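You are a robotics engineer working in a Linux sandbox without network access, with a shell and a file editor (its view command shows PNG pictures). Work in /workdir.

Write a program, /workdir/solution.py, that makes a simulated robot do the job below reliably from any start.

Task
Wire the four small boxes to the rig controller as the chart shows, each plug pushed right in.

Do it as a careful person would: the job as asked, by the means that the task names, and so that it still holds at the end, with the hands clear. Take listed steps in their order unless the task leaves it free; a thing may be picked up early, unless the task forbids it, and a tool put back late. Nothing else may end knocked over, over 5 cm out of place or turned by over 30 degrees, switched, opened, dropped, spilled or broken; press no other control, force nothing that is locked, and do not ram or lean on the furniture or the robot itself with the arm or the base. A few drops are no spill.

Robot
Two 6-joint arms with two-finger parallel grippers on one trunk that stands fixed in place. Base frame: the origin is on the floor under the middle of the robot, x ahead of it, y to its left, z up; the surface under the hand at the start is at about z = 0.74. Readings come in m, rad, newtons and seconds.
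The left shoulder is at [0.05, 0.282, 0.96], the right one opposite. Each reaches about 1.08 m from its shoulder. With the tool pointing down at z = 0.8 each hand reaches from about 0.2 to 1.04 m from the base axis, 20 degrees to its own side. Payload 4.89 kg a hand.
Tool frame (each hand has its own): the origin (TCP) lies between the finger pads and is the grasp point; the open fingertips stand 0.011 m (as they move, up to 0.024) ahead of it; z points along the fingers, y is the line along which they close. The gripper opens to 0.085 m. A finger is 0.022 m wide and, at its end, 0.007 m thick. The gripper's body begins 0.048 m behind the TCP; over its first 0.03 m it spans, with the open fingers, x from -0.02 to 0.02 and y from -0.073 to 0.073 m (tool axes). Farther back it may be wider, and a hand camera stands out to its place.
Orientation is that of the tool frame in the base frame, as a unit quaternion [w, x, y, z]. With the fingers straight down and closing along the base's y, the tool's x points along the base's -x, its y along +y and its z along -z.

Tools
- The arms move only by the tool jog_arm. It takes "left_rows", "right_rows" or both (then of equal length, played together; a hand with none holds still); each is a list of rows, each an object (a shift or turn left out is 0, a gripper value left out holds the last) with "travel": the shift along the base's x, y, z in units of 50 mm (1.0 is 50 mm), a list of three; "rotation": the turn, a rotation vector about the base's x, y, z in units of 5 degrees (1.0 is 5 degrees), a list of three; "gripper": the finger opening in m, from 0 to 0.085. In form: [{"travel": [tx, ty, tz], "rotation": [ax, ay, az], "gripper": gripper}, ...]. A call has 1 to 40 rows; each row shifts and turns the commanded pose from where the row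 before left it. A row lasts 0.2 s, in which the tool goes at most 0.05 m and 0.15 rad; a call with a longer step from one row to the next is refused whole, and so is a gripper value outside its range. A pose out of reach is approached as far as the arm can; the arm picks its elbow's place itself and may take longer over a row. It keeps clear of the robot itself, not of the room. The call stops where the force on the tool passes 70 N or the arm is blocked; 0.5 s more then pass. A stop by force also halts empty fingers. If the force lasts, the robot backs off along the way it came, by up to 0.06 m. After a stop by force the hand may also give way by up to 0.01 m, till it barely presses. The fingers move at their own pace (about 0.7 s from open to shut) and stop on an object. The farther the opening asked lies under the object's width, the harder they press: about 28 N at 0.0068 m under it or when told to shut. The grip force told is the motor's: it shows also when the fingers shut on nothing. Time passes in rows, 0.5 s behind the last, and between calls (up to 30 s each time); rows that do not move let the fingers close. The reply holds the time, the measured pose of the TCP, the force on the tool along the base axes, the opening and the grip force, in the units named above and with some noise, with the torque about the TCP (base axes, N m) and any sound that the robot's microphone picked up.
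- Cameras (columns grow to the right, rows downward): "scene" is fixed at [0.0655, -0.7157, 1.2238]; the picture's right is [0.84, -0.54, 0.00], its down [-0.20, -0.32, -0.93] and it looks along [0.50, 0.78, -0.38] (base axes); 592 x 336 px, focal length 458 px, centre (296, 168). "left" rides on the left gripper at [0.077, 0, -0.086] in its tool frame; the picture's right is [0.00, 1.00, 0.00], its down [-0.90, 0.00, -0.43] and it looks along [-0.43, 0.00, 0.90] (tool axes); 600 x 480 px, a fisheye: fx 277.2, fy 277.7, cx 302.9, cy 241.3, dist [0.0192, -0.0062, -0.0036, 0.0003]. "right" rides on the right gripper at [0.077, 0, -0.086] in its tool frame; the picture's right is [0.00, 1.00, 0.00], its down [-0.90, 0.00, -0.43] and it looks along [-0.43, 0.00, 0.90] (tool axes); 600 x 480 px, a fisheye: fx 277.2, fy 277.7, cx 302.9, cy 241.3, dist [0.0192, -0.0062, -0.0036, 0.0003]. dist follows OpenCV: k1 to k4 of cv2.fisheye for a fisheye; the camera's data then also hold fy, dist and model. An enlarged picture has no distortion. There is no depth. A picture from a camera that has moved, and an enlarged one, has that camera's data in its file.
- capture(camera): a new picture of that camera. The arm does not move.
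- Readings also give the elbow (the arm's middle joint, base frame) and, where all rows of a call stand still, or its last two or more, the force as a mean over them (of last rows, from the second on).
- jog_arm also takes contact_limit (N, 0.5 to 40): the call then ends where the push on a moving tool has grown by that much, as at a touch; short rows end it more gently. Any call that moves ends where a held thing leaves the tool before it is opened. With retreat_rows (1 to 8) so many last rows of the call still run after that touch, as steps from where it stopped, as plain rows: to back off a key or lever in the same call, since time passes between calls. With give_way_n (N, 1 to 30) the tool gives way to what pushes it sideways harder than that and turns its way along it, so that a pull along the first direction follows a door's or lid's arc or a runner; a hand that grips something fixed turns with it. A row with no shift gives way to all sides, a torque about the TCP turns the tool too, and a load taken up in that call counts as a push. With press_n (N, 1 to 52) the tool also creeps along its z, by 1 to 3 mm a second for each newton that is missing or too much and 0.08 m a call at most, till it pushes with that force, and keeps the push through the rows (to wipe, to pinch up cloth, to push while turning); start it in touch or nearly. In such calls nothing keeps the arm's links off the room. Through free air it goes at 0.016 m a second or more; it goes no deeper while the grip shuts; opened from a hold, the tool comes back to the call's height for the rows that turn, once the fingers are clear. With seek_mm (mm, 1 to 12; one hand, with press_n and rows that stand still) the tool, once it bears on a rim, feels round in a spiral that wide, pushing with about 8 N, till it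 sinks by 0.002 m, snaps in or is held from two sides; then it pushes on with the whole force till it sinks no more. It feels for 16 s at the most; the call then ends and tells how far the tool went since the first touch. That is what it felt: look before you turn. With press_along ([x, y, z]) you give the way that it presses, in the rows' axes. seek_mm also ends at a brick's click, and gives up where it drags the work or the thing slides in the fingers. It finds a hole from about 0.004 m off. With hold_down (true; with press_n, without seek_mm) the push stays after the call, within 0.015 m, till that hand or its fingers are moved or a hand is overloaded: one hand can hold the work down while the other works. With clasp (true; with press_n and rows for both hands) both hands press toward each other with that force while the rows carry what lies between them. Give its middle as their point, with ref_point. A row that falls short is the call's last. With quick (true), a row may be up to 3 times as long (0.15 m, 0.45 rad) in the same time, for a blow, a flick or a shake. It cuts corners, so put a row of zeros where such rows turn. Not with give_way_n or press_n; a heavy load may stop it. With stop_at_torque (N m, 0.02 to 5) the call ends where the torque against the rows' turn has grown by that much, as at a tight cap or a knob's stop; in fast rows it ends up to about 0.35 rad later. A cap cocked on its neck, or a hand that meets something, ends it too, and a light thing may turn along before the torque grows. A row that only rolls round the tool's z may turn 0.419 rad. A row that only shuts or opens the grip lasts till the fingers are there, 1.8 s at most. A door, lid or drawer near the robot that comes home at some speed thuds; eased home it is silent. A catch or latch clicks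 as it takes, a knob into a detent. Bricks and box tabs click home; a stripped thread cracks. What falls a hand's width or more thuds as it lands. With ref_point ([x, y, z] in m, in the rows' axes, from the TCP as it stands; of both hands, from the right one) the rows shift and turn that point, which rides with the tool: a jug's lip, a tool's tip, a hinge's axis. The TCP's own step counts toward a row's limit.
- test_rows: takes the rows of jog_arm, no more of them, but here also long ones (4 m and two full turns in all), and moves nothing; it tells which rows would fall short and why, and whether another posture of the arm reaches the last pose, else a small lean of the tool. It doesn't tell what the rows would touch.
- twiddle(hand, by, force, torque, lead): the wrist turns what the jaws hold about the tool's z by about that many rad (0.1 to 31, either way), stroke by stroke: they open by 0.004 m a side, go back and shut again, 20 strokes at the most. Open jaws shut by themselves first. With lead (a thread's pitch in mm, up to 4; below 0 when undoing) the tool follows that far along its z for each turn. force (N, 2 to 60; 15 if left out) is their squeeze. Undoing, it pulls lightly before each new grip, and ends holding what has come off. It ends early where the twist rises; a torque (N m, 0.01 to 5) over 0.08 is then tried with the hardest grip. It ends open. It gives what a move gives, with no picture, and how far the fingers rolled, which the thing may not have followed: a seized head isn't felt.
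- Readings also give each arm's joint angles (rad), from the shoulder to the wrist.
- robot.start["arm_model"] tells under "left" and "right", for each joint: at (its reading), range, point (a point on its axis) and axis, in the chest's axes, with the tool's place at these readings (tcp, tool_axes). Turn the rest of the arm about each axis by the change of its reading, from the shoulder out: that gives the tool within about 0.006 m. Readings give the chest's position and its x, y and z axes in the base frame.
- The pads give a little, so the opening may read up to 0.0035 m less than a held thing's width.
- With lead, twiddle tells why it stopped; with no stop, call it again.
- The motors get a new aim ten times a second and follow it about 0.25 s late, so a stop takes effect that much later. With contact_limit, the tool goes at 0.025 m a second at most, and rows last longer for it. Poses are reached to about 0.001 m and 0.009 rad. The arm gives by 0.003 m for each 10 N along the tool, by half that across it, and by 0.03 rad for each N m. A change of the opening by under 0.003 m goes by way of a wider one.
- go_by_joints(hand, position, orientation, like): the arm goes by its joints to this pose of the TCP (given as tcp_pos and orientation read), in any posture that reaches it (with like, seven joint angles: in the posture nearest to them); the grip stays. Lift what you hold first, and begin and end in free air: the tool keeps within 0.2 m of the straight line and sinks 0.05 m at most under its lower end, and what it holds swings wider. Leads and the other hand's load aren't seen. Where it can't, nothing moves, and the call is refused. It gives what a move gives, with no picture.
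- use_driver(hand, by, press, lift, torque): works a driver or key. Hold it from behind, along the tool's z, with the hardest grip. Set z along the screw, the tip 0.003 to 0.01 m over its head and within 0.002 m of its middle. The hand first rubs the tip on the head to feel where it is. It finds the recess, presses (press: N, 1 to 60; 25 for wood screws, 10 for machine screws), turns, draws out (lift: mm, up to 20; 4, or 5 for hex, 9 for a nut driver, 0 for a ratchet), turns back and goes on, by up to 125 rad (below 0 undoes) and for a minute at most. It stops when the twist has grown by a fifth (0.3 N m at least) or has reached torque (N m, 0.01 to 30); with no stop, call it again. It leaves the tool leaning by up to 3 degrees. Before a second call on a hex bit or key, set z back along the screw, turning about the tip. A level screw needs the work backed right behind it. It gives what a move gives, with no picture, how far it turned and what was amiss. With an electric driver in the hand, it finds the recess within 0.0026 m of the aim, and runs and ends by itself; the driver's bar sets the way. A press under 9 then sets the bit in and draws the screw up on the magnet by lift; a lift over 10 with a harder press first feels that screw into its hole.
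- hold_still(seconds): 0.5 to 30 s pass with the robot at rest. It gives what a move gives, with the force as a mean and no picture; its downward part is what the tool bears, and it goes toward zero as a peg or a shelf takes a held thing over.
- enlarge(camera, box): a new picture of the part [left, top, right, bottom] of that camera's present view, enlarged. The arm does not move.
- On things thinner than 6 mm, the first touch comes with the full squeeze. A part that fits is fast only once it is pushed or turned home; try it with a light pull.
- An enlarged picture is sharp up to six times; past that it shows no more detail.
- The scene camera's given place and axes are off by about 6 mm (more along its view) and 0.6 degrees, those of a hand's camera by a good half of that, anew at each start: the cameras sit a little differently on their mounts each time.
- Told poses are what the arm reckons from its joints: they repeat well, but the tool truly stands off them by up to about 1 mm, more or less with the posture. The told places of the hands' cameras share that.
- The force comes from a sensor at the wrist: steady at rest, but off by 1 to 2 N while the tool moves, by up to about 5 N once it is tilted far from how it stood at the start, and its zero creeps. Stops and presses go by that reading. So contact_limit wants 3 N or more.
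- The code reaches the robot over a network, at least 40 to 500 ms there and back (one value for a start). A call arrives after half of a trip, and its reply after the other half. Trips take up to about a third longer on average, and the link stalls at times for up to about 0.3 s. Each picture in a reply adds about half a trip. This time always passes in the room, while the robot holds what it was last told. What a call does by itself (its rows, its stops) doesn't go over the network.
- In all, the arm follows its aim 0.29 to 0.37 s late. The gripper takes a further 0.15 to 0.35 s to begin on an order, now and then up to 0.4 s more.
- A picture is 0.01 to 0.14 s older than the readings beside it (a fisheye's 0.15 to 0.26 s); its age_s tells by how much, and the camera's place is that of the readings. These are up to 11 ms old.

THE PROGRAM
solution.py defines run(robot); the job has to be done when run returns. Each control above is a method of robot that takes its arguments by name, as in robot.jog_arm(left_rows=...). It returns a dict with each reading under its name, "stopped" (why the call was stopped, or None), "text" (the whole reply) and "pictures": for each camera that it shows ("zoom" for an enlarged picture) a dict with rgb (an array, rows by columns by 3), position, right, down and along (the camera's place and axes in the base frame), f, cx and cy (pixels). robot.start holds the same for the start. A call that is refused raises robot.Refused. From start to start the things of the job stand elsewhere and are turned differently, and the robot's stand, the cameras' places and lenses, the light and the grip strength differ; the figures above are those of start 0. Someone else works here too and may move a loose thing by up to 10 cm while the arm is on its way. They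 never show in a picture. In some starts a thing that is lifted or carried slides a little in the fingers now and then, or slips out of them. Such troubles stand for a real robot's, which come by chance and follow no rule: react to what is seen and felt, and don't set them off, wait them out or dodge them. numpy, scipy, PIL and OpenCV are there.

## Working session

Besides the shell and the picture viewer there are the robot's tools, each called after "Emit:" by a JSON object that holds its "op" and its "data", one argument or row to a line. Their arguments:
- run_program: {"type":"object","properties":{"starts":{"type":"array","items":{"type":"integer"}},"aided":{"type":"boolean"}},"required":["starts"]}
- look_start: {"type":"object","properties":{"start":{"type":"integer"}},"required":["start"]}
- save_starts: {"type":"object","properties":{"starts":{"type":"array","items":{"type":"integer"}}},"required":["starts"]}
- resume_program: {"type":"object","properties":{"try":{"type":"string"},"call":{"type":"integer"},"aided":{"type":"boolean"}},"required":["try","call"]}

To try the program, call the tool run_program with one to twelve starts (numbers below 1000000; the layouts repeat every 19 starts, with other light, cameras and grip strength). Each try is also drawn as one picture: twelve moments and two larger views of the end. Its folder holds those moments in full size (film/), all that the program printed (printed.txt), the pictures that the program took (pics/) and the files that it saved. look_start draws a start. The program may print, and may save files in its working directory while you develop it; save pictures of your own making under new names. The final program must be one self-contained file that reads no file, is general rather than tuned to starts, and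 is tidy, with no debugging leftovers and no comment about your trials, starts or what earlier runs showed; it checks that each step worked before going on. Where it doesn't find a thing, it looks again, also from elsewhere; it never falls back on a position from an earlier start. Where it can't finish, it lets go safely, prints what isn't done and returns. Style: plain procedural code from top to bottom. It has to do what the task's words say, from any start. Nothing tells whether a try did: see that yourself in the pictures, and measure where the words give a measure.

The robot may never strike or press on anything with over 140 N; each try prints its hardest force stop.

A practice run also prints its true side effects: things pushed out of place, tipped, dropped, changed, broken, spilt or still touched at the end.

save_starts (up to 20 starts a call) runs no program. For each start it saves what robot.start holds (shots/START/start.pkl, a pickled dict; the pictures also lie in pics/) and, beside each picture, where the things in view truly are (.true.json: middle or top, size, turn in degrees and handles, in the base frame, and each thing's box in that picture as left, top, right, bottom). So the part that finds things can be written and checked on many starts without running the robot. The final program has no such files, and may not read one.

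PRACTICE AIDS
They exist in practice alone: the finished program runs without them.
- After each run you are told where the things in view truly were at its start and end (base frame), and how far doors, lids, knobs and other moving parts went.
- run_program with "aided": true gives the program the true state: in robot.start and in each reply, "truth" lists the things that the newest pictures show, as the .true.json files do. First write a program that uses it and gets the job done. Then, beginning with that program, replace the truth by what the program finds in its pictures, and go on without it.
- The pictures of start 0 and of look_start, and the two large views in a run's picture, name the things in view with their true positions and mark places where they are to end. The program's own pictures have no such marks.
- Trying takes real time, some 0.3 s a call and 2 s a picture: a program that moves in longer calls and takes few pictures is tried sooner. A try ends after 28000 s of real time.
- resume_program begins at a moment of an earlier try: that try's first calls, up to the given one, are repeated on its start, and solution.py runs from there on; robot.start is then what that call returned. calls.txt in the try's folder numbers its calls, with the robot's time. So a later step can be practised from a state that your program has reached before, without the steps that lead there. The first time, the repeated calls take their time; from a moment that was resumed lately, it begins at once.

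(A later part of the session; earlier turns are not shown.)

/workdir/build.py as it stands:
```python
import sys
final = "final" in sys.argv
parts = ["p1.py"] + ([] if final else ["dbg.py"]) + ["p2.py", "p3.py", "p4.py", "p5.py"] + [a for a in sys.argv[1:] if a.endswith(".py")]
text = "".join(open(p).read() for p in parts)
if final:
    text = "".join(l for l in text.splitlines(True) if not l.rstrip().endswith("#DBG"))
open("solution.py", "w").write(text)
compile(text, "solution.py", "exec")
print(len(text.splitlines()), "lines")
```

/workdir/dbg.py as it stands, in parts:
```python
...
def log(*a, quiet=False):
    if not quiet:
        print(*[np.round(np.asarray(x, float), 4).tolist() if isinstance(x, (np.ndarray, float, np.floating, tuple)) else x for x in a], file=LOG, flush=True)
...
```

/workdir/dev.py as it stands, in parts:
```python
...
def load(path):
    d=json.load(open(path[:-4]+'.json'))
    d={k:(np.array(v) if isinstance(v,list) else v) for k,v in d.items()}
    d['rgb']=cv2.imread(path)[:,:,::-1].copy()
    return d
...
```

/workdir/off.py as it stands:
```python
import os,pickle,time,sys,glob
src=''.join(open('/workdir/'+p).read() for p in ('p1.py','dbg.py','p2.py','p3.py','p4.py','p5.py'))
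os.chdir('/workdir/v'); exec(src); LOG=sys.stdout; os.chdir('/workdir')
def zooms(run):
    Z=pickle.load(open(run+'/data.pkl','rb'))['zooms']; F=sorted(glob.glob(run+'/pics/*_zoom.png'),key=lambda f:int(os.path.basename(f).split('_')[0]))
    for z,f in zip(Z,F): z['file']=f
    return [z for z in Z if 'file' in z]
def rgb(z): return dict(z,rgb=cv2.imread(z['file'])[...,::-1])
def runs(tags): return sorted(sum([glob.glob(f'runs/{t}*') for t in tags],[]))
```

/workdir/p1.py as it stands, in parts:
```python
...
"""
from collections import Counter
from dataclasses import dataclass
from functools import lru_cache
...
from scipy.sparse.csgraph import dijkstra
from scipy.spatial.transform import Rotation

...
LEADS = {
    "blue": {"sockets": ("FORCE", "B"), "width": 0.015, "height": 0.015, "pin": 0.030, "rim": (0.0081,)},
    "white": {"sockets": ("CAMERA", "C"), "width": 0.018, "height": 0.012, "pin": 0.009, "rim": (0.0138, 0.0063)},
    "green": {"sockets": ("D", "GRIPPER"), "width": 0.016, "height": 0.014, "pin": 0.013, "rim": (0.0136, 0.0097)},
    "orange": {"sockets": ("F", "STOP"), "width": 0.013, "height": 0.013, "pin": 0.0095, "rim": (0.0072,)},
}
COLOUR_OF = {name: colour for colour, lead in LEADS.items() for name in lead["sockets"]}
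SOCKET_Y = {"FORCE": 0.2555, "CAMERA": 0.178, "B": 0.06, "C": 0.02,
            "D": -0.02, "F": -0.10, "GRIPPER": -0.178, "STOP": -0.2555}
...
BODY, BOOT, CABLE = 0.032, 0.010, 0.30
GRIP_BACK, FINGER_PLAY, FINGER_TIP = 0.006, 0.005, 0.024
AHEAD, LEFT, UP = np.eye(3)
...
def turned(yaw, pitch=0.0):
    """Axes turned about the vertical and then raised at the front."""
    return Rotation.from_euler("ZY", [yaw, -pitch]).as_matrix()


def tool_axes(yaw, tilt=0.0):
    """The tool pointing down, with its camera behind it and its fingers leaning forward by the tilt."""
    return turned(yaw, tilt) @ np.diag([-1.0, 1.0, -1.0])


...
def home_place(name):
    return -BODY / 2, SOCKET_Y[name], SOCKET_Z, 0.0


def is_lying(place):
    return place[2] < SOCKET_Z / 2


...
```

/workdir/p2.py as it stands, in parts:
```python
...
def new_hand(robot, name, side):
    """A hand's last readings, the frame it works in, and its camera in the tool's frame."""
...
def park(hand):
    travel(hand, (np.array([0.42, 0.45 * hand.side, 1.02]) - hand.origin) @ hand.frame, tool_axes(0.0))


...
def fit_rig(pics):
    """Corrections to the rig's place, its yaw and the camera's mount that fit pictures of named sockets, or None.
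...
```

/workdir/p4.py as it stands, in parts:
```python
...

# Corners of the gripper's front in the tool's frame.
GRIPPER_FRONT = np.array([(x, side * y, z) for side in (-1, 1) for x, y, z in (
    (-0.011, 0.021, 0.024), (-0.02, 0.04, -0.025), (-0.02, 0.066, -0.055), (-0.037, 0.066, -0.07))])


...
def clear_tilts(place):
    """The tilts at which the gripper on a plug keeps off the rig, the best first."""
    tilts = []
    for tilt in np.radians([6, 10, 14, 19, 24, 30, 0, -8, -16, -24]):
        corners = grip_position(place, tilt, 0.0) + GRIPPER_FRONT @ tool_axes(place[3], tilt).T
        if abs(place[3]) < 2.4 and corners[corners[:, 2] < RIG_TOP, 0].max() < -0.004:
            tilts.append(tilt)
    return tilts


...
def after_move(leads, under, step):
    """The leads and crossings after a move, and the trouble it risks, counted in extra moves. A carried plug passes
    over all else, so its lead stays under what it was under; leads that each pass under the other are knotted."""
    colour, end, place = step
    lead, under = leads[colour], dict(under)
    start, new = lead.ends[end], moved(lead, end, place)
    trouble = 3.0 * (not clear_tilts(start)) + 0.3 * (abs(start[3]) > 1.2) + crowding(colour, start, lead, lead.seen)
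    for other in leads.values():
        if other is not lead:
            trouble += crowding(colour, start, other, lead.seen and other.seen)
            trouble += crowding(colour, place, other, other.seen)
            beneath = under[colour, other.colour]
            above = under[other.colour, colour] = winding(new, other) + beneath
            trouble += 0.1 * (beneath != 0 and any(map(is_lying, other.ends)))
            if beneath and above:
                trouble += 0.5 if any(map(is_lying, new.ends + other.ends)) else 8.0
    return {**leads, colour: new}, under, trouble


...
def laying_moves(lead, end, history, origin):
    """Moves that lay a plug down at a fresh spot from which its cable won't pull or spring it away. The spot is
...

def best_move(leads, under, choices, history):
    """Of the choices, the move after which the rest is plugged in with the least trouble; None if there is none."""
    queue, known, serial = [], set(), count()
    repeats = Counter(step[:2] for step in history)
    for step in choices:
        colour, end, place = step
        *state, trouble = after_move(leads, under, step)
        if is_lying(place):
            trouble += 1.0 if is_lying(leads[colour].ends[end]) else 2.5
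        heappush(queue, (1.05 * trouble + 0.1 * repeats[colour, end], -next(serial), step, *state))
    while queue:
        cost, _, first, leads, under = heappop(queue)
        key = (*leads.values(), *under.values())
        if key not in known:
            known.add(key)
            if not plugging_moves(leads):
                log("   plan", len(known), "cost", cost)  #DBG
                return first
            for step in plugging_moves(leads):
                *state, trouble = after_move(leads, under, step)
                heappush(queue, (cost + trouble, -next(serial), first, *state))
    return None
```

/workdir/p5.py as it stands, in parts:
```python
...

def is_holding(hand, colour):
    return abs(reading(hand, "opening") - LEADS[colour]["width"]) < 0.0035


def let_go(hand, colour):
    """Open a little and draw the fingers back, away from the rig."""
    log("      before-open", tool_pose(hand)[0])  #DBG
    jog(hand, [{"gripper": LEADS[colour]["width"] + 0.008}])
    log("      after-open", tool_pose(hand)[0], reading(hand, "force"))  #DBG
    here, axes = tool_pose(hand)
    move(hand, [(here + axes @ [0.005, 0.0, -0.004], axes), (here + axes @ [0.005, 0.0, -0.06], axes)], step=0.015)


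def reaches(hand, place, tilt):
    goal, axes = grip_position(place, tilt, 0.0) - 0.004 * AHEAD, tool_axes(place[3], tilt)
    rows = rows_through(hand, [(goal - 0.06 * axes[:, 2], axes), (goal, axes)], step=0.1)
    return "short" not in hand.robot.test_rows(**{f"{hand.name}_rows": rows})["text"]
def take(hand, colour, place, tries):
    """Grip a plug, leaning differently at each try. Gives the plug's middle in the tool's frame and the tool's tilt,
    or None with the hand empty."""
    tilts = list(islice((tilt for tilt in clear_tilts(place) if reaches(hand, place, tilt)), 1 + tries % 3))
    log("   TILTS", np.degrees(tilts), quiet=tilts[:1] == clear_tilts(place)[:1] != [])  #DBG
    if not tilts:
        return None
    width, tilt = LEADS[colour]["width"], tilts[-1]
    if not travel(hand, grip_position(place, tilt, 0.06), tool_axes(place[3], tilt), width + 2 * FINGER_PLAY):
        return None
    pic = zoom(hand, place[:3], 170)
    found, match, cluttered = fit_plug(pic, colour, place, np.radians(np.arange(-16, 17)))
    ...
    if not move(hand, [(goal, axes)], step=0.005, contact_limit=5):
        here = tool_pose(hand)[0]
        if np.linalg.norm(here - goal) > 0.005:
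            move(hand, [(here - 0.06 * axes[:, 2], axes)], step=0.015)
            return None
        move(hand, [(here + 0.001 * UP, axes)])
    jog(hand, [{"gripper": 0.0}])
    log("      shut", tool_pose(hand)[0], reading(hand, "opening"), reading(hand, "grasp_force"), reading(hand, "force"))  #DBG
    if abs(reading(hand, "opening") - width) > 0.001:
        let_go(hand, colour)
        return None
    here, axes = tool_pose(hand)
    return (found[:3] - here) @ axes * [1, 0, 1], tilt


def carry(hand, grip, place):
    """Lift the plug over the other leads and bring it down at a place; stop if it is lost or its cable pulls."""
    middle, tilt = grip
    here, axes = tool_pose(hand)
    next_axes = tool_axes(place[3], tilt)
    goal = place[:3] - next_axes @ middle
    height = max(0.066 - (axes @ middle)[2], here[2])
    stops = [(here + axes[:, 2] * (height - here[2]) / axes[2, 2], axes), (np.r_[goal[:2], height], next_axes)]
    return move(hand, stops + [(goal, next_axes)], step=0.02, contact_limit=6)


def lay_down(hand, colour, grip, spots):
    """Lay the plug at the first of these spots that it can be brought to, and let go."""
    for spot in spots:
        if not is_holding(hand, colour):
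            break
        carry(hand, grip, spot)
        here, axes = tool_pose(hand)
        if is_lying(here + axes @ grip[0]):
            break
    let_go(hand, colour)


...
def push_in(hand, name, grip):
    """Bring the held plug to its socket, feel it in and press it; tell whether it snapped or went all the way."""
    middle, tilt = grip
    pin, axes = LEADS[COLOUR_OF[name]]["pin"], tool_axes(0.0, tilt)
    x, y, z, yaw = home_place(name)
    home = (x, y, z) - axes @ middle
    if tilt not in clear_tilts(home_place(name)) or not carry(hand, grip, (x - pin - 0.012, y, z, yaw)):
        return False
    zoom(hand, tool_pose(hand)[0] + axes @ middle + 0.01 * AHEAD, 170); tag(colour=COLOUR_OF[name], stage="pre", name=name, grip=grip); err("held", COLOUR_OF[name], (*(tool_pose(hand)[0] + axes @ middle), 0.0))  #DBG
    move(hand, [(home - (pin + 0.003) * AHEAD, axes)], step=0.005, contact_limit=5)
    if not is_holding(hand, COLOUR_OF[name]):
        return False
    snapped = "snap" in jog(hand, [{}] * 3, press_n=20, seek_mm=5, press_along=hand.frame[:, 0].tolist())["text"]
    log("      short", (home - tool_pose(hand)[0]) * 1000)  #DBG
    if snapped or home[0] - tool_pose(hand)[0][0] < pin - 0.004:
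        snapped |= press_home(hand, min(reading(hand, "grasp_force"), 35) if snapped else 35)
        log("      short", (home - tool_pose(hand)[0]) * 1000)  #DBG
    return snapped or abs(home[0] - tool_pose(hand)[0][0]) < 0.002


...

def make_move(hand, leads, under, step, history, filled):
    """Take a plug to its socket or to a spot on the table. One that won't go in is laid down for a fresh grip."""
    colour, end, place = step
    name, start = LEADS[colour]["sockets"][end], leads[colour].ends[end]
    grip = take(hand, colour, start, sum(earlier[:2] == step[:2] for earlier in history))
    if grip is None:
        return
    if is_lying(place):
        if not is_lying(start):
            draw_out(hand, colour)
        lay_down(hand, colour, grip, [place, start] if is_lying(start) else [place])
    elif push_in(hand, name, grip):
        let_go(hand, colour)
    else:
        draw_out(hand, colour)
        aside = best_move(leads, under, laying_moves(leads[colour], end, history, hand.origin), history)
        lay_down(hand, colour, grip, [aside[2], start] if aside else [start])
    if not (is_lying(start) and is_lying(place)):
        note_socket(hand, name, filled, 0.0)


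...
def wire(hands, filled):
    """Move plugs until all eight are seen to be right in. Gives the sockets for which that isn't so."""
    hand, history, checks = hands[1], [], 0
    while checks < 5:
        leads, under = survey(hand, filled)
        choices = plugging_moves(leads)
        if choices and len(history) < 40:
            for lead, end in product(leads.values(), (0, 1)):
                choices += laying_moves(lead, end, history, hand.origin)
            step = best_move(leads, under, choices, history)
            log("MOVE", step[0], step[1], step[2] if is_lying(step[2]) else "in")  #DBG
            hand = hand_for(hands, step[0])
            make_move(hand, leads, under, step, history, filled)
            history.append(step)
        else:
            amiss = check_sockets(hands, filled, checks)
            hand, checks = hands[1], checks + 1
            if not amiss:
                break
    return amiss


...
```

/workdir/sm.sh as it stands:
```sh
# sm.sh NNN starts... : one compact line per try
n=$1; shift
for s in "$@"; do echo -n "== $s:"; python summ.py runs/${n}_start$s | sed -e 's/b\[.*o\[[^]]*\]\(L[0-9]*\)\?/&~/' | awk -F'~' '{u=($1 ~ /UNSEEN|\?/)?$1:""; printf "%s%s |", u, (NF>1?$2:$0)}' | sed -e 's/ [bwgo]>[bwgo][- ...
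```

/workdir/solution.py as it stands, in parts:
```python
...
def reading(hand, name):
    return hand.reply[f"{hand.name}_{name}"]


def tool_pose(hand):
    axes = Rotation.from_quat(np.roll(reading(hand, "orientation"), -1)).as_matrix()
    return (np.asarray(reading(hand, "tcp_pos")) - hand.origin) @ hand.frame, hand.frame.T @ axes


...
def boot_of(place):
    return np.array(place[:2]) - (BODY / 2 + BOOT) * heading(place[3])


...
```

View /workdir/v/m.jpg

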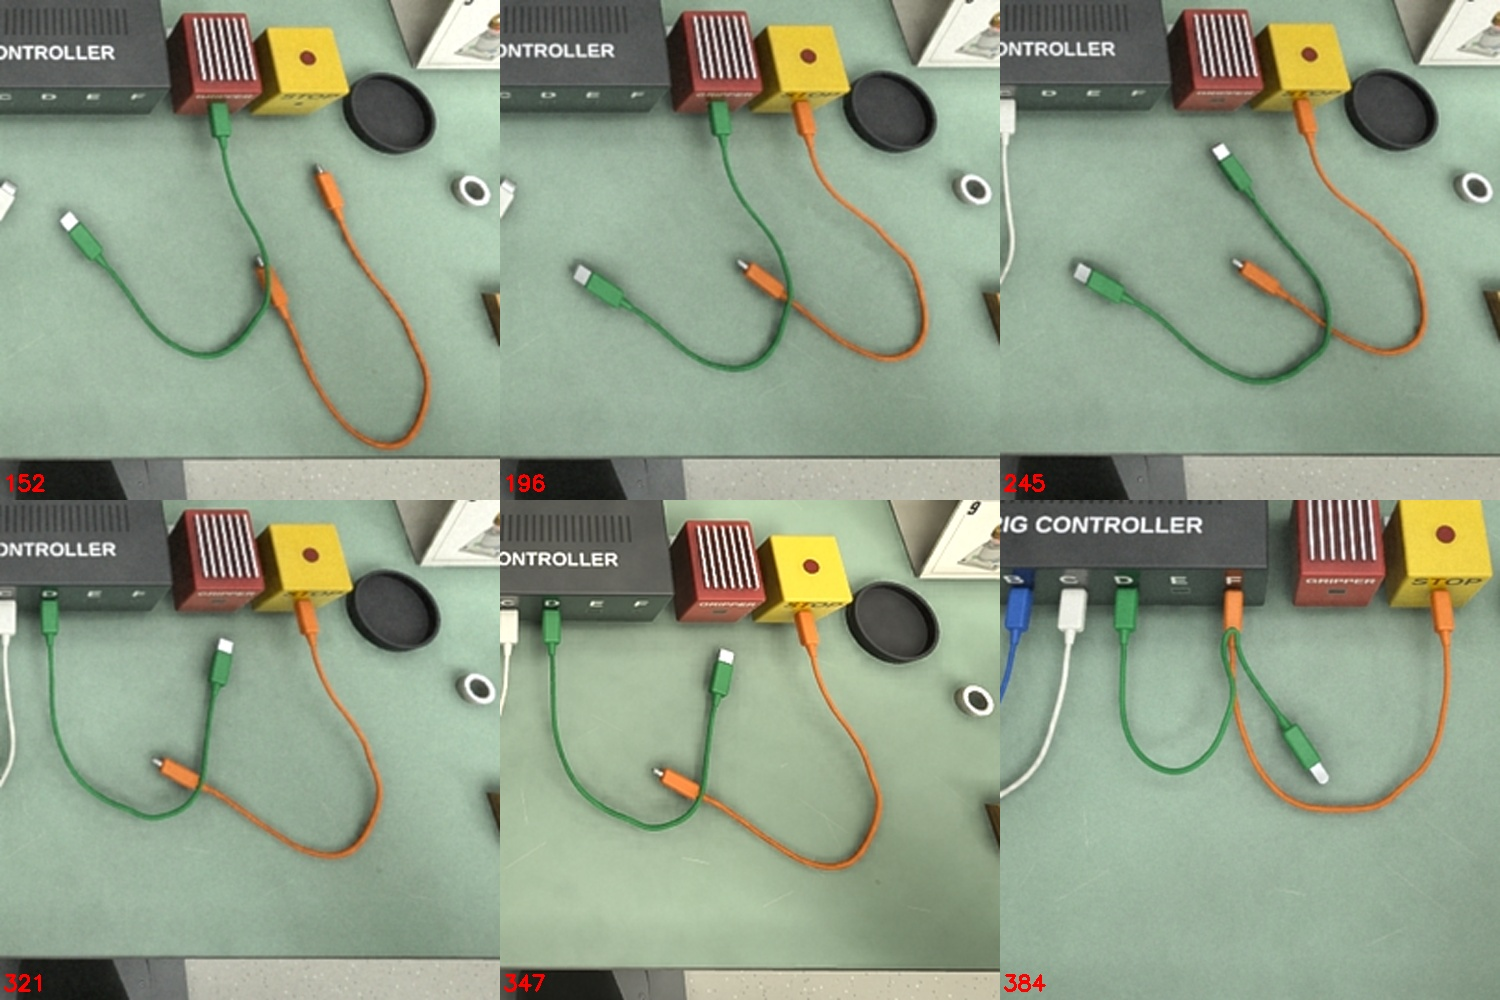

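```bash
cd /workdir
python - <<'EOF'
import pickle
s=pickle.load(open('/workdir/shots/0/start.pkl','rb'))
for j in s['arm_model']['right']['joints'] if 'joints' in s['arm_model']['right'] else [s['arm_model']['right']]: print(j)
EOF
python - <<'EOF'
import cv2,numpy as np
T=[]
for f in ('05_411s','06_565s','10_1395s','00_0s'):
    im=cv2.imread('/workdir/runs/015_start1013/film/%s.png'%f); print(im.shape)
    T.append(cv2.resize(im[:im.shape[0]*3//4,im.shape[1]//5:im.shape[1]*7//10],None,fx=2,fy=2,interpolation=cv2.INTER_CUBIC))
cv2.imwrite('/workdir/v/m.jpg',np.vstack([np.hstack(T[:2]),np.hstack(T[2:])]))
EOF
```

```text
{'at': [0.06458, 0.16476, 0.0, 1.60483, 1.76994, 1.57097, 0.0644], 'range': [[-2.96706, 2.96706], [-1.65806, 1.95477], [0.0, 0.0], [0.03491, 2.86234], [-1.15192, 4.76475], [-2.96706, 2.96706], [-3.05433, 3.05433]], 'point': [[0.06, -0.42, 0.0], [0.0511, -0.2823, 0.0], [0.0511, -0.2823, 0.0], [0.1291, -0.4085, 0.4192], [0.5126, -0.3837, 0.3419], [0.5044, -0.257, 0.3419], [0.6042, -0.2505, 0.2419]], 'axis': [[0.0, 0.0, 1.0], [-0.0646, 0.9979, 0.0], [0.0, 0.0, 0.0], [-0.0646, 0.9979, 0.0], [0.0646, -0.9979, 0.0], [-0.9979, -0.0646, -0.0004], [0.0005, -0.0001, -1.0]], 'slides': [False, False, False, False, False, False, False], 'tcp': [0.6043, -0.2505, 0.0999], 'tool_axes': [[-1.0, -0.0002, -0.0005], [-0.0002, 1.0, -0.0001], [0.0005, -0.0001, -1.0]]}
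(400, 640, 3)
(400, 640, 3)
(400, 640, 3)
(400, 640, 3)
```

View /workdir/v/m.jpg

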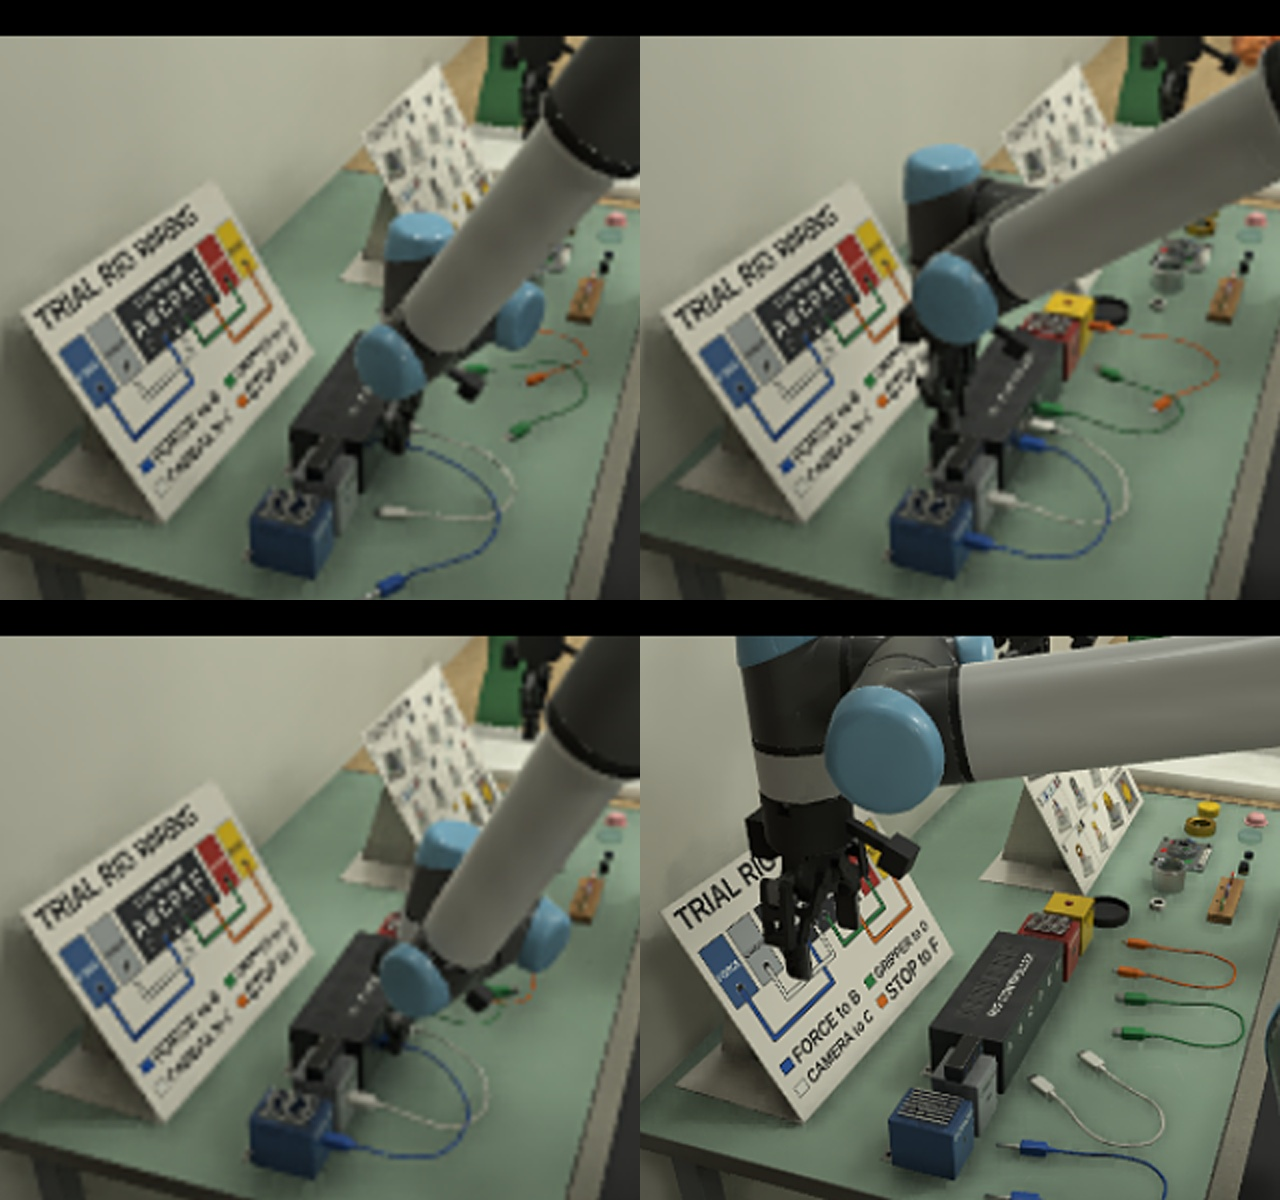

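```bash
cd /workdir && cat > sub.py <<'EOF'
def sub(f, pairs):
    t=open(f).read()
    for a,b in pairs:
        assert t.count(a)==1,(f,a,t.count(a))
        t=t.replace(a,b)
    open(f,'w').write(t)
EOF
python - <<'EOF'
from sub import sub
sub('p1.py',[('GRIP_BACK, FINGER_PLAY, FINGER_TIP = 0.006, 0.005, 0.024','GRIP_BACK, FINGER_PLAY, FINGER_TIP, WRIST_TURN = 0.006, 0.005, 0.024, 2.0')])
sub('p4.py',[
('''# Corners of the gripper's front in the tool's frame.
GRIPPER_FRONT = np.array([(x, side * y, z) for side in (-1, 1) for x, y, z in (
    (-0.011, 0.021, 0.024), (-0.02, 0.04, -0.025), (-0.02, 0.066, -0.055), (-0.037, 0.066, -0.07))])
''','''# Corners of the gripper and its camera in the tool's frame.
HAND_CORNERS = np.array([(x, side * y, z) for side in (-1, 1) for x, y, z in (
    (-0.011, 0.021, 0.024), (-0.02, 0.04, -0.025), (-0.02, 0.066, -0.055), (-0.037, 0.066, -0.07),
    (0.02, 0.066, -0.055), (0.1, 0.03, -0.07))])
'''),
('+ GRIPPER_FRONT @','+ HAND_CORNERS @'),
('if abs(place[3]) < 2.4 and','if abs(place[3]) <= WRIST_TURN and'),
])
sub('p5.py',[
('''def make_move(hand, leads, under, step, history, filled):
    """Take a plug to its socket or to a spot on the table. One that won't go in is laid down for a fresh grip."""
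    colour, end, place = step
    name, start = LEADS[colour]["sockets"][end], leads[colour].ends[end]
    grip = take(hand, colour, start, sum(earlier[:2] == step[:2] for earlier in history))
    if grip is None:
        return
    if is_lying(place):
''','''def make_move(hand, leads, under, step, history, filled):
    """Take a plug to its socket or to a spot on the table. One that won't go in is laid down for a fresh grip,
    and so is one that points away from the rig: that is gripped backwards and turned as far as the wrist goes."""
    def free_spot():
        aside = best_move(leads, under, laying_moves(leads[colour], end, history, hand.origin), history)
        return aside[2] if aside else start

    colour, end, place = step
    name, start = LEADS[colour]["sockets"][end], leads[colour].ends[end]
    backwards = np.sign(start[3]) * (abs(start[3]) > WRIST_TURN)
    start = (*start[:3], start[3] - np.pi * backwards)
    grip = take(hand, colour, start, sum(earlier[:2] == step[:2] for earlier in history))
    if grip is None:
        return
    if backwards:
        x, y, z, _ = free_spot()
        log("   TURN", (x, y, z))  #DBG
        lay_down(hand, colour, grip, [(min(x, -0.1), y, z, -backwards * WRIST_TURN), start])
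    elif is_lying(place):
'''),
('''        aside = best_move(leads, under, laying_moves(leads[colour], end, history, hand.origin), history)
        lay_down(hand, colour, grip, [aside[2], start] if aside else [start])
''','''        lay_down(hand, colour, grip, [free_spot(), start])
'''),
])
EOF
python build.py
```

```text
975 lines
```

Emit:
{"op": "run_program", "data": {
  "starts": [1013],
  "aided": true
}}

```text
start 1013: the program ran to its end; ended at 600 s after 335 calls; force stops 0; side effects: none; picture: runs/016_start1013/film.png
truly, at the start (base frame, m): blue lead middle [0.299, 0.297, 0.743]; blue plug middle [0.396, 0.36, 0.747], turned -78.0 degrees; blue plug middle [0.414, 0.278, 0.747], turned -78.0 degrees; white lead middle [0.325, 0.18, 0.743]; white plug middle [0.43, 0.163, 0.746], turned -123.0 degrees; white plug middle [0.385, 0.092, 0.746], turned -123.0 degrees; green lead middle [0.262, -0.046, 0.743]; green plug middle [0.367, -0.066, 0.747], turned -78.0 degrees; green plug middle [0.35, 0.016, 0.747], turned -78.0 degrees; orange lead middle [0.299, -0.182, 0.743]; orange plug middle [0.4, -0.216, 0.746], turned -85.0 degrees; orange plug middle [0.393, -0.132, 0.746], turned -85.0 degrees; door lever middle [0.922, 0.611, 1.021], turned to -0.0 degrees (shut 0.0, open 40.0); diffuser ring middle [0.398, -0.35, 0.746], turned -90.0 degrees; wiring chart middle [0.767, 0.108, 0.873], turned -93.0 degrees
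truly, at the end (base frame, m): blue lead middle [0.37, 0.222, 0.765]; blue plug middle [0.467, 0.32, 0.78], turned -90.0 degrees; blue plug middle [0.467, 0.125, 0.78], turned -90.0 degrees; white lead middle [0.366, 0.165, 0.762]; white plug middle [0.456, 0.243, 0.78], turned -90.0 degrees; white plug middle [0.456, 0.085, 0.78], turned -90.0 degrees; green lead middle [0.366, -0.034, 0.763]; green plug middle [0.459, -0.113, 0.78], turned -90.0 degrees; green plug middle [0.459, 0.045, 0.78], turned -90.0 degrees; orange lead middle [0.365, -0.113, 0.766]; orange plug middle [0.457, -0.19, 0.781], turned -90.0 degrees; orange plug middle [0.457, -0.035, 0.78], turned -90.0 degrees; sensor barrel middle [0.398, -0.43, 0.761], turned -90.0 degrees; red light board middle [0.292, -0.448, 0.76], turned -90.0 degrees; sensor leaflet middle [0.617, -0.55, 0.873], turned -90.0 degrees; diffuser ring middle [0.398, -0.35, 0.746], turned -90.0 degrees
truly, parts that move: door lever turns from 0 (shut) to 40 (open) degrees: -0 at the start, -0 to -0 on the way, -0 at the end
Done: all eight plugs are right in.
```

```bash
cd /workdir && bash sm.sh 016 1013 && cat > mkresume.py <<'EOF'
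# mkresume.py RUN face_x mid_y FILLED... : writes resume.py with calibration refitted from the run's pictures
import sys,json
argv=sys.argv; sys.argv=['x']
exec(open('t_sock.py').read().split('if __name__')[0])
run_,ox,oy=argv[1],float(argv[2]),float(argv[3])
F=sorted(glob.glob(run_+'/pics/*_zoom.png'),key=lambda f:int(os.path.basename(f).split('_')[0]))
views=((0.25, 0.04, -30, 25), (0.16, 0.08, 0, 0), (0.14, 0.04, 0, 38),(0.10, 0.04, 30, 15), (0.07, 0.03, 0, 15))
out={};k=0;O=np.array([ox,oy,0.74])
for h,side in (('left',1),('right',-1)):
    pics=[]
    for y,back,yaw,tilt in views:
        for n in (("FORCE","CAMERA","B") if side>0 else ("STOP","GRIPPER","F")):
            if abs(SOCKET_Y[n]-side*y)<0.14:
                j=json.load(open(F[k][:-4]+'.json'))
                pics.append((n,dict(j,rgb=cv2.imread(F[k])[...,::-1],position=np.array(j['position'])-O,axes=np.column_stack([j['right'],j['down'],j['along']]),tool=tool_axes(np.radians(side*yaw),np.radians(tilt))))); k+=1
    f=fit_rig(pics); out[h]=((O+f[:3]).tolist(),float(f[3]),f[4:].tolist())
open('resume.py','w').write('''

def run(robot):
    CAL=%r
    robot.start["pictures"]={n:robot.capture(camera=n)["pictures"][n] for n in ("left","right")}
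    hands=[new_hand(robot,"left",1),new_hand(robot,"right",-1)]
    for h in hands:
        h.origin,h.frame,h.mount=np.array(CAL[h.name][0]),turned(CAL[h.name][1]),np.array(CAL[h.name][2])
    for h in hands: park(h)
    print(wire(hands,{n:0.0 for n in %r}))
    for h in hands: park(h)
'''%(out,argv[4:]))
EOF
python mkresume.py runs/015_start1013 0.4722 0.065 FORCE B CAMERA C D F STOP && python build.py resume.py && awk '$4=="enlarge"{n++; printf "%s:%s ", $1, $2}' runs/015_start1013/calls.txt | cut -c400-1100; python - <<'EOF'
import glob,os
F=sorted(glob.glob('/workdir/runs/015_start1013/pics/*_zoom.png'),key=lambda f:int(os.path.basename(f).split('_')[0]))
C=[l.split() for l in open('/workdir/runs/015_start1013/calls.txt') if 'enlarge' in l]
print([(os.path.basename(f)[:3],c[0]) for f,c in zip(F,C) if 140<int(os.path.basename(f).split('_')[0])<380])
EOF
```

```text
== 1013: | c2.2 o0@-159,-219 | c1.1 w0@-53,157 | c0.0 g1 | c0.0 w1 | c0.0 g0 HELD [2.1, -0.4, 0.2] 0.0 tilt 89 thick 15 gap-0.75 | c0.0 b1 s1.7 | c0.0 b0 | c0.1 o0 gap-1.0 | c0.0 o1 gap-0.75 | c0.1 w0 | gap-0.75 gap-0.75 gap-0.75 |
rig 10 [-0.0149, 0.9019, -0.8716, 0.6154, 1.5541, -0.8324, 3.5534, 1.7192, 1.7242, 0.4408] 0.3954 1.6236
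rig 10 [-0.0373, 1.0304, -0.6382, 0.3004, 1.3566, -0.922, 3.4857, 0.6245, 1.8971, 0.2732] 0.3838 1.4279
rig 10 [-0.0161, 0.8992, -0.4885, 0.4503, 1.2781, -0.9886, 3.3627, 1.0161, 2.0046, 0.0357] 0.4075 1.7989
rig 11 [-0.9859, -0.198, -0.2626, -0.1535, -0.4052, 0.0971, 3.6756, 1.7504, 3.8704, -0.4063] 0.5129 1.7882
rig 11 [-1.0631, -0.2497, -0.3226, 0.1257, -0.427, -0.1051, 3.7374, 0.9862, 4.1599, -0.482] 0.4388 1.767
rig 11 [-1.089, -0.2034, -0.266, 0.7336, -0.4545, 0.0353, 3.7267, 1.5172, 3.8423, -0.6753] 0.5316 1.7094
986 lines
4.4 188:335.8 194:347.8 204:367.7 207:372.1 209:373.5 214:384.5 227:423.2 230:427.2 232:428.6 237:437.7 250:469.0 253:473.6 255:474.9 261:486.7 274:520.5 277:524.5 279:525.9 285:537.4 298:566.5 301:571.0 303:572.3 309:583.6 323:617.7 326:621.9 328:623.3 331:629.0 333:630.4 336:636.5 338:637.9 342:644.9 344:646.3 347:652.0 349:653.4 352:659.4 354:660.8 358:667.8 360:669.2 363:674.9 365:676.3 368:682.3 370:683.7 374:690.8 376:692.2 379:697.9 381:699.3 384:705.3 386:706.6 390:713.7 392:715.1 395:720.9 397:722.3 400:728.4 402:729.8 406:736.8 408:738.2 411:743.9 413:745.3 416:751.5 418:752.9 422:759.8 424:761.2 427:767.0 429:768.3 432:774.6 434:776.0 438:783.0 440:784.4 443:790.1 445:791.5 448:797
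[('148', '121'), ('152', '124'), ('154', '126'), ('160', '131'), ('175', '144'), ('178', '147'), ('180', '149'), ('186', '154'), ('196', '163'), ('198', '165'), ('204', '170'), ('219', '183'), ('222', '186'), ('224', '188'), ('230', '194'), ('242', '204'), ('245', '207'), ('247', '209'), ('252', '214'), ('267', '227'), ('270', '230'), ('272', '232'), ('278', '237'), ('292', '250'), ('295', '253'), ('297', '255'), ('304', '261'), ('318', '274'), ('321', '277'), ('323', '279'), ('330', '285'), ('344', '298'), ('347', '301'), ('349', '303'), ('355', '309'), ('370', '323'), ('373', '326'), ('375', '328'), ('378', '331')]
```

Emit:
{"op": "resume_program", "data": {
  "try": "015_start1013",
  "call": 323,
  "aided": true
}}

```text
start 1013: the program ran to its end; ended at 2323 s after 1093 calls; force stops 0; side effects: none; picture: runs/017_start1013/film.png
truly, at the start (base frame, m): blue lead middle [0.299, 0.297, 0.743]; blue plug middle [0.396, 0.36, 0.747], turned -78.0 degrees; blue plug middle [0.414, 0.278, 0.747], turned -78.0 degrees; white lead middle [0.325, 0.18, 0.743]; white plug middle [0.43, 0.163, 0.746], turned -123.0 degrees; white plug middle [0.385, 0.092, 0.746], turned -123.0 degrees; green lead middle [0.262, -0.046, 0.743]; green plug middle [0.367, -0.066, 0.747], turned -78.0 degrees; green plug middle [0.35, 0.016, 0.747], turned -78.0 degrees; orange lead middle [0.299, -0.182, 0.743]; orange plug middle [0.4, -0.216, 0.746], turned -85.0 degrees; orange plug middle [0.393, -0.132, 0.746], turned -85.0 degrees; door lever middle [0.922, 0.611, 1.021], turned to -0.0 degrees (shut 0.0, open 40.0); diffuser ring middle [0.398, -0.35, 0.746], turned -90.0 degrees; wiring chart middle [0.767, 0.108, 0.873], turned -93.0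 degrees
truly, at the end (base frame, m): blue lead middle [0.338, 0.274, 0.754]; blue plug middle [0.467, 0.32, 0.78], turned -90.0 degrees; blue plug middle [0.405, 0.167, 0.748], turned -118.0 degrees; white lead middle [0.367, 0.165, 0.76]; white plug middle [0.456, 0.243, 0.78], turned -90.0 degrees; white plug middle [0.457, 0.085, 0.78], turned -90.0 degrees; green lead middle [0.387, -0.01, 0.775]; green plug middle [0.359, -0.093, 0.749], turned -128.0 degrees; green plug middle [0.458, 0.045, 0.78], turned -90.0 degrees; orange lead middle [0.365, -0.112, 0.761]; orange plug middle [0.457, -0.19, 0.78], turned -90.0 degrees; orange plug middle [0.456, -0.035, 0.779], turned -90.0 degrees; sensor barrel middle [0.398, -0.43, 0.761], turned -90.0 degrees; red light board middle [0.292, -0.448, 0.76], turned -90.0 degrees; sensor leaflet middle [0.617, -0.55, 0.873], turned -90.0 degrees; diffuser ring middle [0.398, -0.35, 0.746], turned -90.0 degrees
truly, parts that move: door lever turns from 0 (shut) to 40 (open) degrees: -0 at the start, -0 to -0 on the way, -0 at the end
['B', 'GRIPPER']
```

```bash
cd /workdir && grep -v "jog\|before-open\|after-open" runs/017_start1013/log.txt | head -50 | cut -c1-220; grep -c TURN runs/017_start1013/log.txt; grep MOVE runs/017_start1013/log.txt | cut -c1-16 | uniq -c
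```

```text
survey 0 629.8 b['in','in']L313 w['in','in']L311 g['in',(-110,-151,-145)]UNSEEN305 o['in','in']L313
   cross blue 59 over white 44 -1 [1.0, 0.0]
   cross green 91 over white 90 1 [0.0, 0.0]
   cross white 96 over green 52 -1 [1.0, 0.0]
   cross white 103 over green 65 1 [0.35, 0.0]
   cross white 105 over green 41 1 [0.35, 0.0]
   cross green 92 over orange 26 -1 [0.35, 0.0]
survey 1 636.8 b['in','in']L313 w['in','in']L310 g['in',(-109,-151,-145)]UNSEEN305 o['in','in']L314
   cross blue 58 over white 43 -1 [1.0, 0.0]
   cross white 89 over green 84 1 [1.0, 0.0]
   cross white 92 over green 88 -1 [0.987, 0.0]
   cross green 92 over orange 26 -1 [0.35, 0.0]
survey 2 644.1 b['in','in']L313 w['in','in']L311 g['in',(-108,-149,-145)]L307 o['in','in']L311
   cross blue 60 over white 44 -1 [1.0, 0.0]
   cross orange 14 over green 74 1 [0.0, 0.35]
   plan 99 cost 3.465
MOVE green 1 in
   hover green [-0.1079, -0.1482, 0.007, 0.6109] match 0.4731 clutter True tilt 6.0
      true-hover [-1.9, 1.0, 2.3] -90.0 tilt 87 thick 19
      shut [-0.1147, -0.1533, 0.0295] 0.014 44.8 [0.0, 1.1, 0.3]
survey 3 667.5 b['in','in']L314 w['in','in']L311 g['in',(-110,-153,-145)]UNSEEN305 o['in','in']L314
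   cross blue 59 over white 44 -1 [1.0, 0.0]
   cross blue 83 over green 76 1 [1.0, 0.0]
   cross blue 90 over green 91 -1 [1.0, 0.0]
   cross white 68 over green 48 -1 [0.8001, 0.0]
   cross white 79 over green 65 1 [1.0, 0.0]
   cross white 81 over green 32 1 [1.0, 0.0]
   cross green 91 over white 87 1 [0.0, 0.0]
   cross green 92 over orange 27 -1 [0.35, 0.0]
survey 4 674.4 b['in','in']L314 w['in','in']L311 g['in',(-109,-153,-145)]UNSEEN305 o['in','in']L314
   cross blue 58 over white 43 -1 [1.0, 0.0]
   cross blue 89 over green 50 -1 [1.0, 0.0]
   cross green 91 over blue 90 1 [0.0, 0.0]
   cross blue 95 over green 41 1 [1.0, 0.0]
   cross blue 95 over green 66 1 [1.0, 0.0]
   cross green 91 over white 88 1 [0.0, 0.0]
   cross white 91 over green 29 1 [1.0, 0.0]
   cross green 92 over orange 26 -1 [0.35, 0.0]
survey 5 681.8 b['in','in']L312 w['in','in']L310 g['in',(-108,-151,-145)]L307 o['in','in']L311
   cross blue 60 over white 45 -1 [1.0, 0.0]
   cross orange 14 over green 74 1 [0.0, 0.35]
   plan 99 cost 3.565
MOVE green 1 in
   hover green [-0.1074, -0.1492, 0.007, 0.6109] match 0.4854 clutter True tilt 10.0
      true-hover [-4.1, -0.1, 3.3] -37.0 tilt 86 thick 21
      shut [-0.1153, -0.1552, 0.0306] 0.014 44.9 [0.3, 0.5, -0.1]
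survey 6 705.1 b['in','in']L314 w['in','in']L311 g['in',(-110,-153,-145)]UNSEEN305 o['in','in']L314
   cross blue 59 over white 44 -1 [1.0, 0.0]
   cross blue 83 over green 77 1 [1.0, 0.0]
   cross blue 90 over green 90 -1 [1.0, 0.0]
0
     25 MOVE green 1 in
      1 MOVE blue 0 [-0.
      1 MOVE blue 0 in
      1 MOVE blue 1 [-0.
      1 MOVE blue 1 in
      1 MOVE white 0 [-0
      1 MOVE white 0 in
      1 MOVE white 1 [-0
      1 MOVE white 1 in
      1 MOVE green 1 in
      1 MOVE orange 1 [-
      1 MOVE orange 1 in
      1 MOVE green 1 in
      1 MOVE blue 0 [-0.
      1 MOVE blue 0 in
      1 MOVE blue 1 [-0.
```

```bash
cd /workdir && python - <<'EOF'
from sub import sub
sub('p1.py',[('from collections import Counter\n',''),
('from scipy.spatial.transform import Rotation','from scipy.spatial.distance import cdist\nfrom scipy.spatial.transform import Rotation')])
sub('p4.py',[
('''    repeats = Counter(step[:2] for step in history)
''',''),
('''        if is_lying(place):
            trouble += 1.0 if is_lying(leads[colour].ends[end]) else 2.5
        heappush(queue, (1.05 * trouble + 0.1 * repeats[colour, end], -next(serial), step, *state))
''','''        same_plug = [earlier[:2] == (colour, end) for earlier in history]
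        if is_lying(place):
            trouble += (1.0 if is_lying(leads[colour].ends[end]) else 2.5) + 0.1 * sum(same_plug)
        tries_in_a_row = [*same_plug[::-1], False].index(False)
        heappush(queue, (1.05 * trouble + 0.1 * tries_in_a_row ** 2, -next(serial), step, *state))
'''),
('''            trouble += 0.1 * (beneath != 0 and any(map(is_lying, other.ends)))
''','''            if beneath and any(map(is_lying, other.ends)):
                trouble += 1.5 if cdist([boot_of(start)], other.line[:, :2]).min() < 0.025 else 0.1
'''),
('''    """The leads and crossings after a move, and the trouble it risks, counted in extra moves. A carried plug passes
    over all else, so its lead stays under what it was under; leads that each pass under the other are knotted."""
''','''    """The leads and crossings after a move, and the trouble it risks, counted in extra moves. A carried plug passes
    over all else, so its lead stays under what it was under, and takes along a loose lead that lies over its boot.
    Leads that each pass under the other are knotted."""
'''),
('''def best_move(''','''def helping_moves(leads, history, origin):
    """Laying moves of the leads that have a loose plug, and of those that come close to them."""
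    loose = np.vstack([lead.line[:, :2] for lead in leads.values() if any(map(is_lying, lead.ends))])
    near = [lead for lead in leads.values() if cdist(lead.line[:, :2], loose).min() < 0.03]
    return [step for lead, end in product(near, (0, 1)) for step in laying_moves(lead, end, history, origin)]


def best_move('''),
])
sub('p5.py',[
('''            for lead, end in product(leads.values(), (0, 1)):
                choices += laying_moves(lead, end, history, hand.origin)
''','''            if len(history) < 34:
                choices += helping_moves(leads, history, hand.origin)
'''),
('''def is_holding(hand, colour):
    return abs(reading(hand, "opening") - LEADS[colour]["width"]) < 0.0035
''','''def is_holding(hand, grip):
    return abs(reading(hand, "opening") - grip.width) < 0.0035
'''),
('''    """Grip a plug, leaning differently at each try. Gives the plug's middle in the tool's frame and the tool's tilt,
    or None with the hand empty."""
''','''    """Grip a plug, leaning differently at each try. Gives the grip (the plug's middle in the tool's frame, the tool's
    tilt, and the width between the fingers, which tells if the plug is on its side), or None with the hand empty."""
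'''),
('''    if abs(reading(hand, "opening") - width) > 0.001:
        let_go(hand, colour)
        return None
    here, axes = tool_pose(hand)
    return (found[:3] - here) @ axes * [1, 0, 1], tilt
''','''    here, axes = tool_pose(hand)
    for held in (width, LEADS[colour]["height"]):
        if abs(reading(hand, "opening") - held) <= 0.001:
            return SimpleNamespace(middle=(found[:3] - here) @ axes * [1, 0, 1], tilt=tilt, width=held)
    let_go(hand, colour)
    return None
'''),
('''    middle, tilt = grip
    here, axes = tool_pose(hand)
    next_axes = tool_axes(place[3], tilt)
    goal = place[:3] - next_axes @ middle
    height = max(0.066 - (axes @ middle)[2], here[2])
''','''    here, axes = tool_pose(hand)
    next_axes = tool_axes(place[3], grip.tilt)
    goal = place[:3] - next_axes @ grip.middle
    height = max(0.066 - (axes @ grip.middle)[2], here[2])
'''),
('''        if not is_holding(hand, colour):
            break''','''        if not is_holding(hand, grip):
            break'''),
('axes @ grip[0]','axes @ grip.middle'),
('''    middle, tilt = grip
    pin, axes = LEADS[COLOUR_OF[name]]["pin"], tool_axes(0.0, tilt)
    x, y, z, yaw = home_place(name)
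    home = (x, y, z) - axes @ middle
    if tilt not in clear_tilts''','''    pin, axes = LEADS[COLOUR_OF[name]]["pin"], tool_axes(0.0, grip.tilt)
    x, y, z, yaw = home_place(name)
    home = (x, y, z) - axes @ grip.middle
    if grip.tilt not in clear_tilts'''),
('tool_pose(hand)[0] + axes @ middle + 0.01','tool_pose(hand)[0] + axes @ grip.middle + 0.01'),
('(*(tool_pose(hand)[0] + axes @ middle), 0.0)','(*(tool_pose(hand)[0] + axes @ grip.middle), 0.0)'),
('name=name, grip=grip)','name=name, grip=(grip.middle, grip.tilt))'),
('if not is_holding(hand, COLOUR_OF[name]):','if not is_holding(hand, grip):'),
('''    """Take a plug to its socket or to a spot on the table. One that won't go in is laid down for a fresh grip,
    and so is one that points away from the rig: that is gripped backwards and turned as far as the wrist goes."""
''','''    """Take a plug to its socket or to a spot on the table. One that is on its side or won't go in is laid down for
    a fresh grip. So is one that points away from the rig: it is gripped backwards and turned as the wrist allows."""
'''),
('''    elif push_in(hand, name, grip):
''','''    elif grip.width == LEADS[colour]["width"] and push_in(hand, name, grip):
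'''),
])
EOF
python build.py resume.py; sed -n '/^def make_move/,/^# ----/p' solution.py
```

```text
995 lines
def make_move(hand, leads, under, step, history, filled):
    """Take a plug to its socket or to a spot on the table. One that is on its side or won't go in is laid down for
    a fresh grip. So is one that points away from the rig: it is gripped backwards and turned as the wrist allows."""
    def free_spot():
        aside = best_move(leads, under, laying_moves(leads[colour], end, history, hand.origin), history)
        return aside[2] if aside else start

    colour, end, place = step
    name, start = LEADS[colour]["sockets"][end], leads[colour].ends[end]
    backwards = np.sign(start[3]) * (abs(start[3]) > WRIST_TURN)
    start = (*start[:3], start[3] - np.pi * backwards)
    grip = take(hand, colour, start, sum(earlier[:2] == step[:2] for earlier in history))
    if grip is None:
        return
    if backwards:
        x, y, z, _ = free_spot()
        log("   TURN", (x, y, z))  #DBG
        lay_down(hand, colour, grip, [(min(x, -0.1), y, z, -backwards * WRIST_TURN), start])
    elif is_lying(place):
        if not is_lying(start):
            draw_out(hand, colour)
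        lay_down(hand, colour, grip, [place, start] if is_lying(start) else [place])
    elif grip.width == LEADS[colour]["width"] and push_in(hand, name, grip):
        let_go(hand, colour)
    else:
        draw_out(hand, colour)
        lay_down(hand, colour, grip, [free_spot(), start])
    if not (is_lying(start) and is_lying(place)):
        note_socket(hand, name, filled, 0.0)


# ---------------------------------------------------------------- the job
```

Emit:
{"op": "resume_program", "data": {
  "try": "015_start1013",
  "call": 323,
  "aided": true
}}

```text
start 1013: the program ran to its end; ended at 2291 s after 1031 calls; force stops 0; side effects: none; picture: runs/018_start1013/film.png
truly, at the start (base frame, m): blue lead middle [0.299, 0.297, 0.743]; blue plug middle [0.396, 0.36, 0.747], turned -78.0 degrees; blue plug middle [0.414, 0.278, 0.747], turned -78.0 degrees; white lead middle [0.325, 0.18, 0.743]; white plug middle [0.43, 0.163, 0.746], turned -123.0 degrees; white plug middle [0.385, 0.092, 0.746], turned -123.0 degrees; green lead middle [0.262, -0.046, 0.743]; green plug middle [0.367, -0.066, 0.747], turned -78.0 degrees; green plug middle [0.35, 0.016, 0.747], turned -78.0 degrees; orange lead middle [0.299, -0.182, 0.743]; orange plug middle [0.4, -0.216, 0.746], turned -85.0 degrees; orange plug middle [0.393, -0.132, 0.746], turned -85.0 degrees; door lever middle [0.922, 0.611, 1.021], turned to -0.0 degrees (shut 0.0, open 40.0); diffuser ring middle [0.398, -0.35, 0.746], turned -90.0 degrees; wiring chart middle [0.767, 0.108, 0.873], turned -93.0 degrees
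truly, at the end (base frame, m): blue lead middle [0.37, 0.222, 0.765]; blue plug middle [0.467, 0.32, 0.78], turned -90.0 degrees; blue plug middle [0.467, 0.125, 0.78], turned -90.0 degrees; white lead middle [0.366, 0.164, 0.761]; white plug middle [0.457, 0.243, 0.78], turned -90.0 degrees; white plug middle [0.457, 0.085, 0.78], turned -90.0 degrees; green lead middle [0.351, -0.019, 0.755]; green plug middle [0.416, -0.106, 0.748], turned 162.0 degrees; green plug middle [0.458, 0.045, 0.78], turned -90.0 degrees; orange lead middle [0.365, -0.113, 0.762]; orange plug middle [0.457, -0.19, 0.78], turned -90.0 degrees; orange plug middle [0.457, -0.035, 0.78], turned -90.0 degrees; sensor barrel middle [0.398, -0.43, 0.761], turned -90.0 degrees; red light board middle [0.292, -0.448, 0.76], turned -90.0 degrees; sensor leaflet middle [0.617, -0.55, 0.873], turned -90.0 degrees; diffuser ring middle [0.398, -0.35, 0.746], turned -90.0 degrees
truly, parts that move: door lever turns from 0 (shut) to 40 (open) degrees: -0 at the start, -0 to -0 on the way, -0 at the end
['GRIPPER']
```

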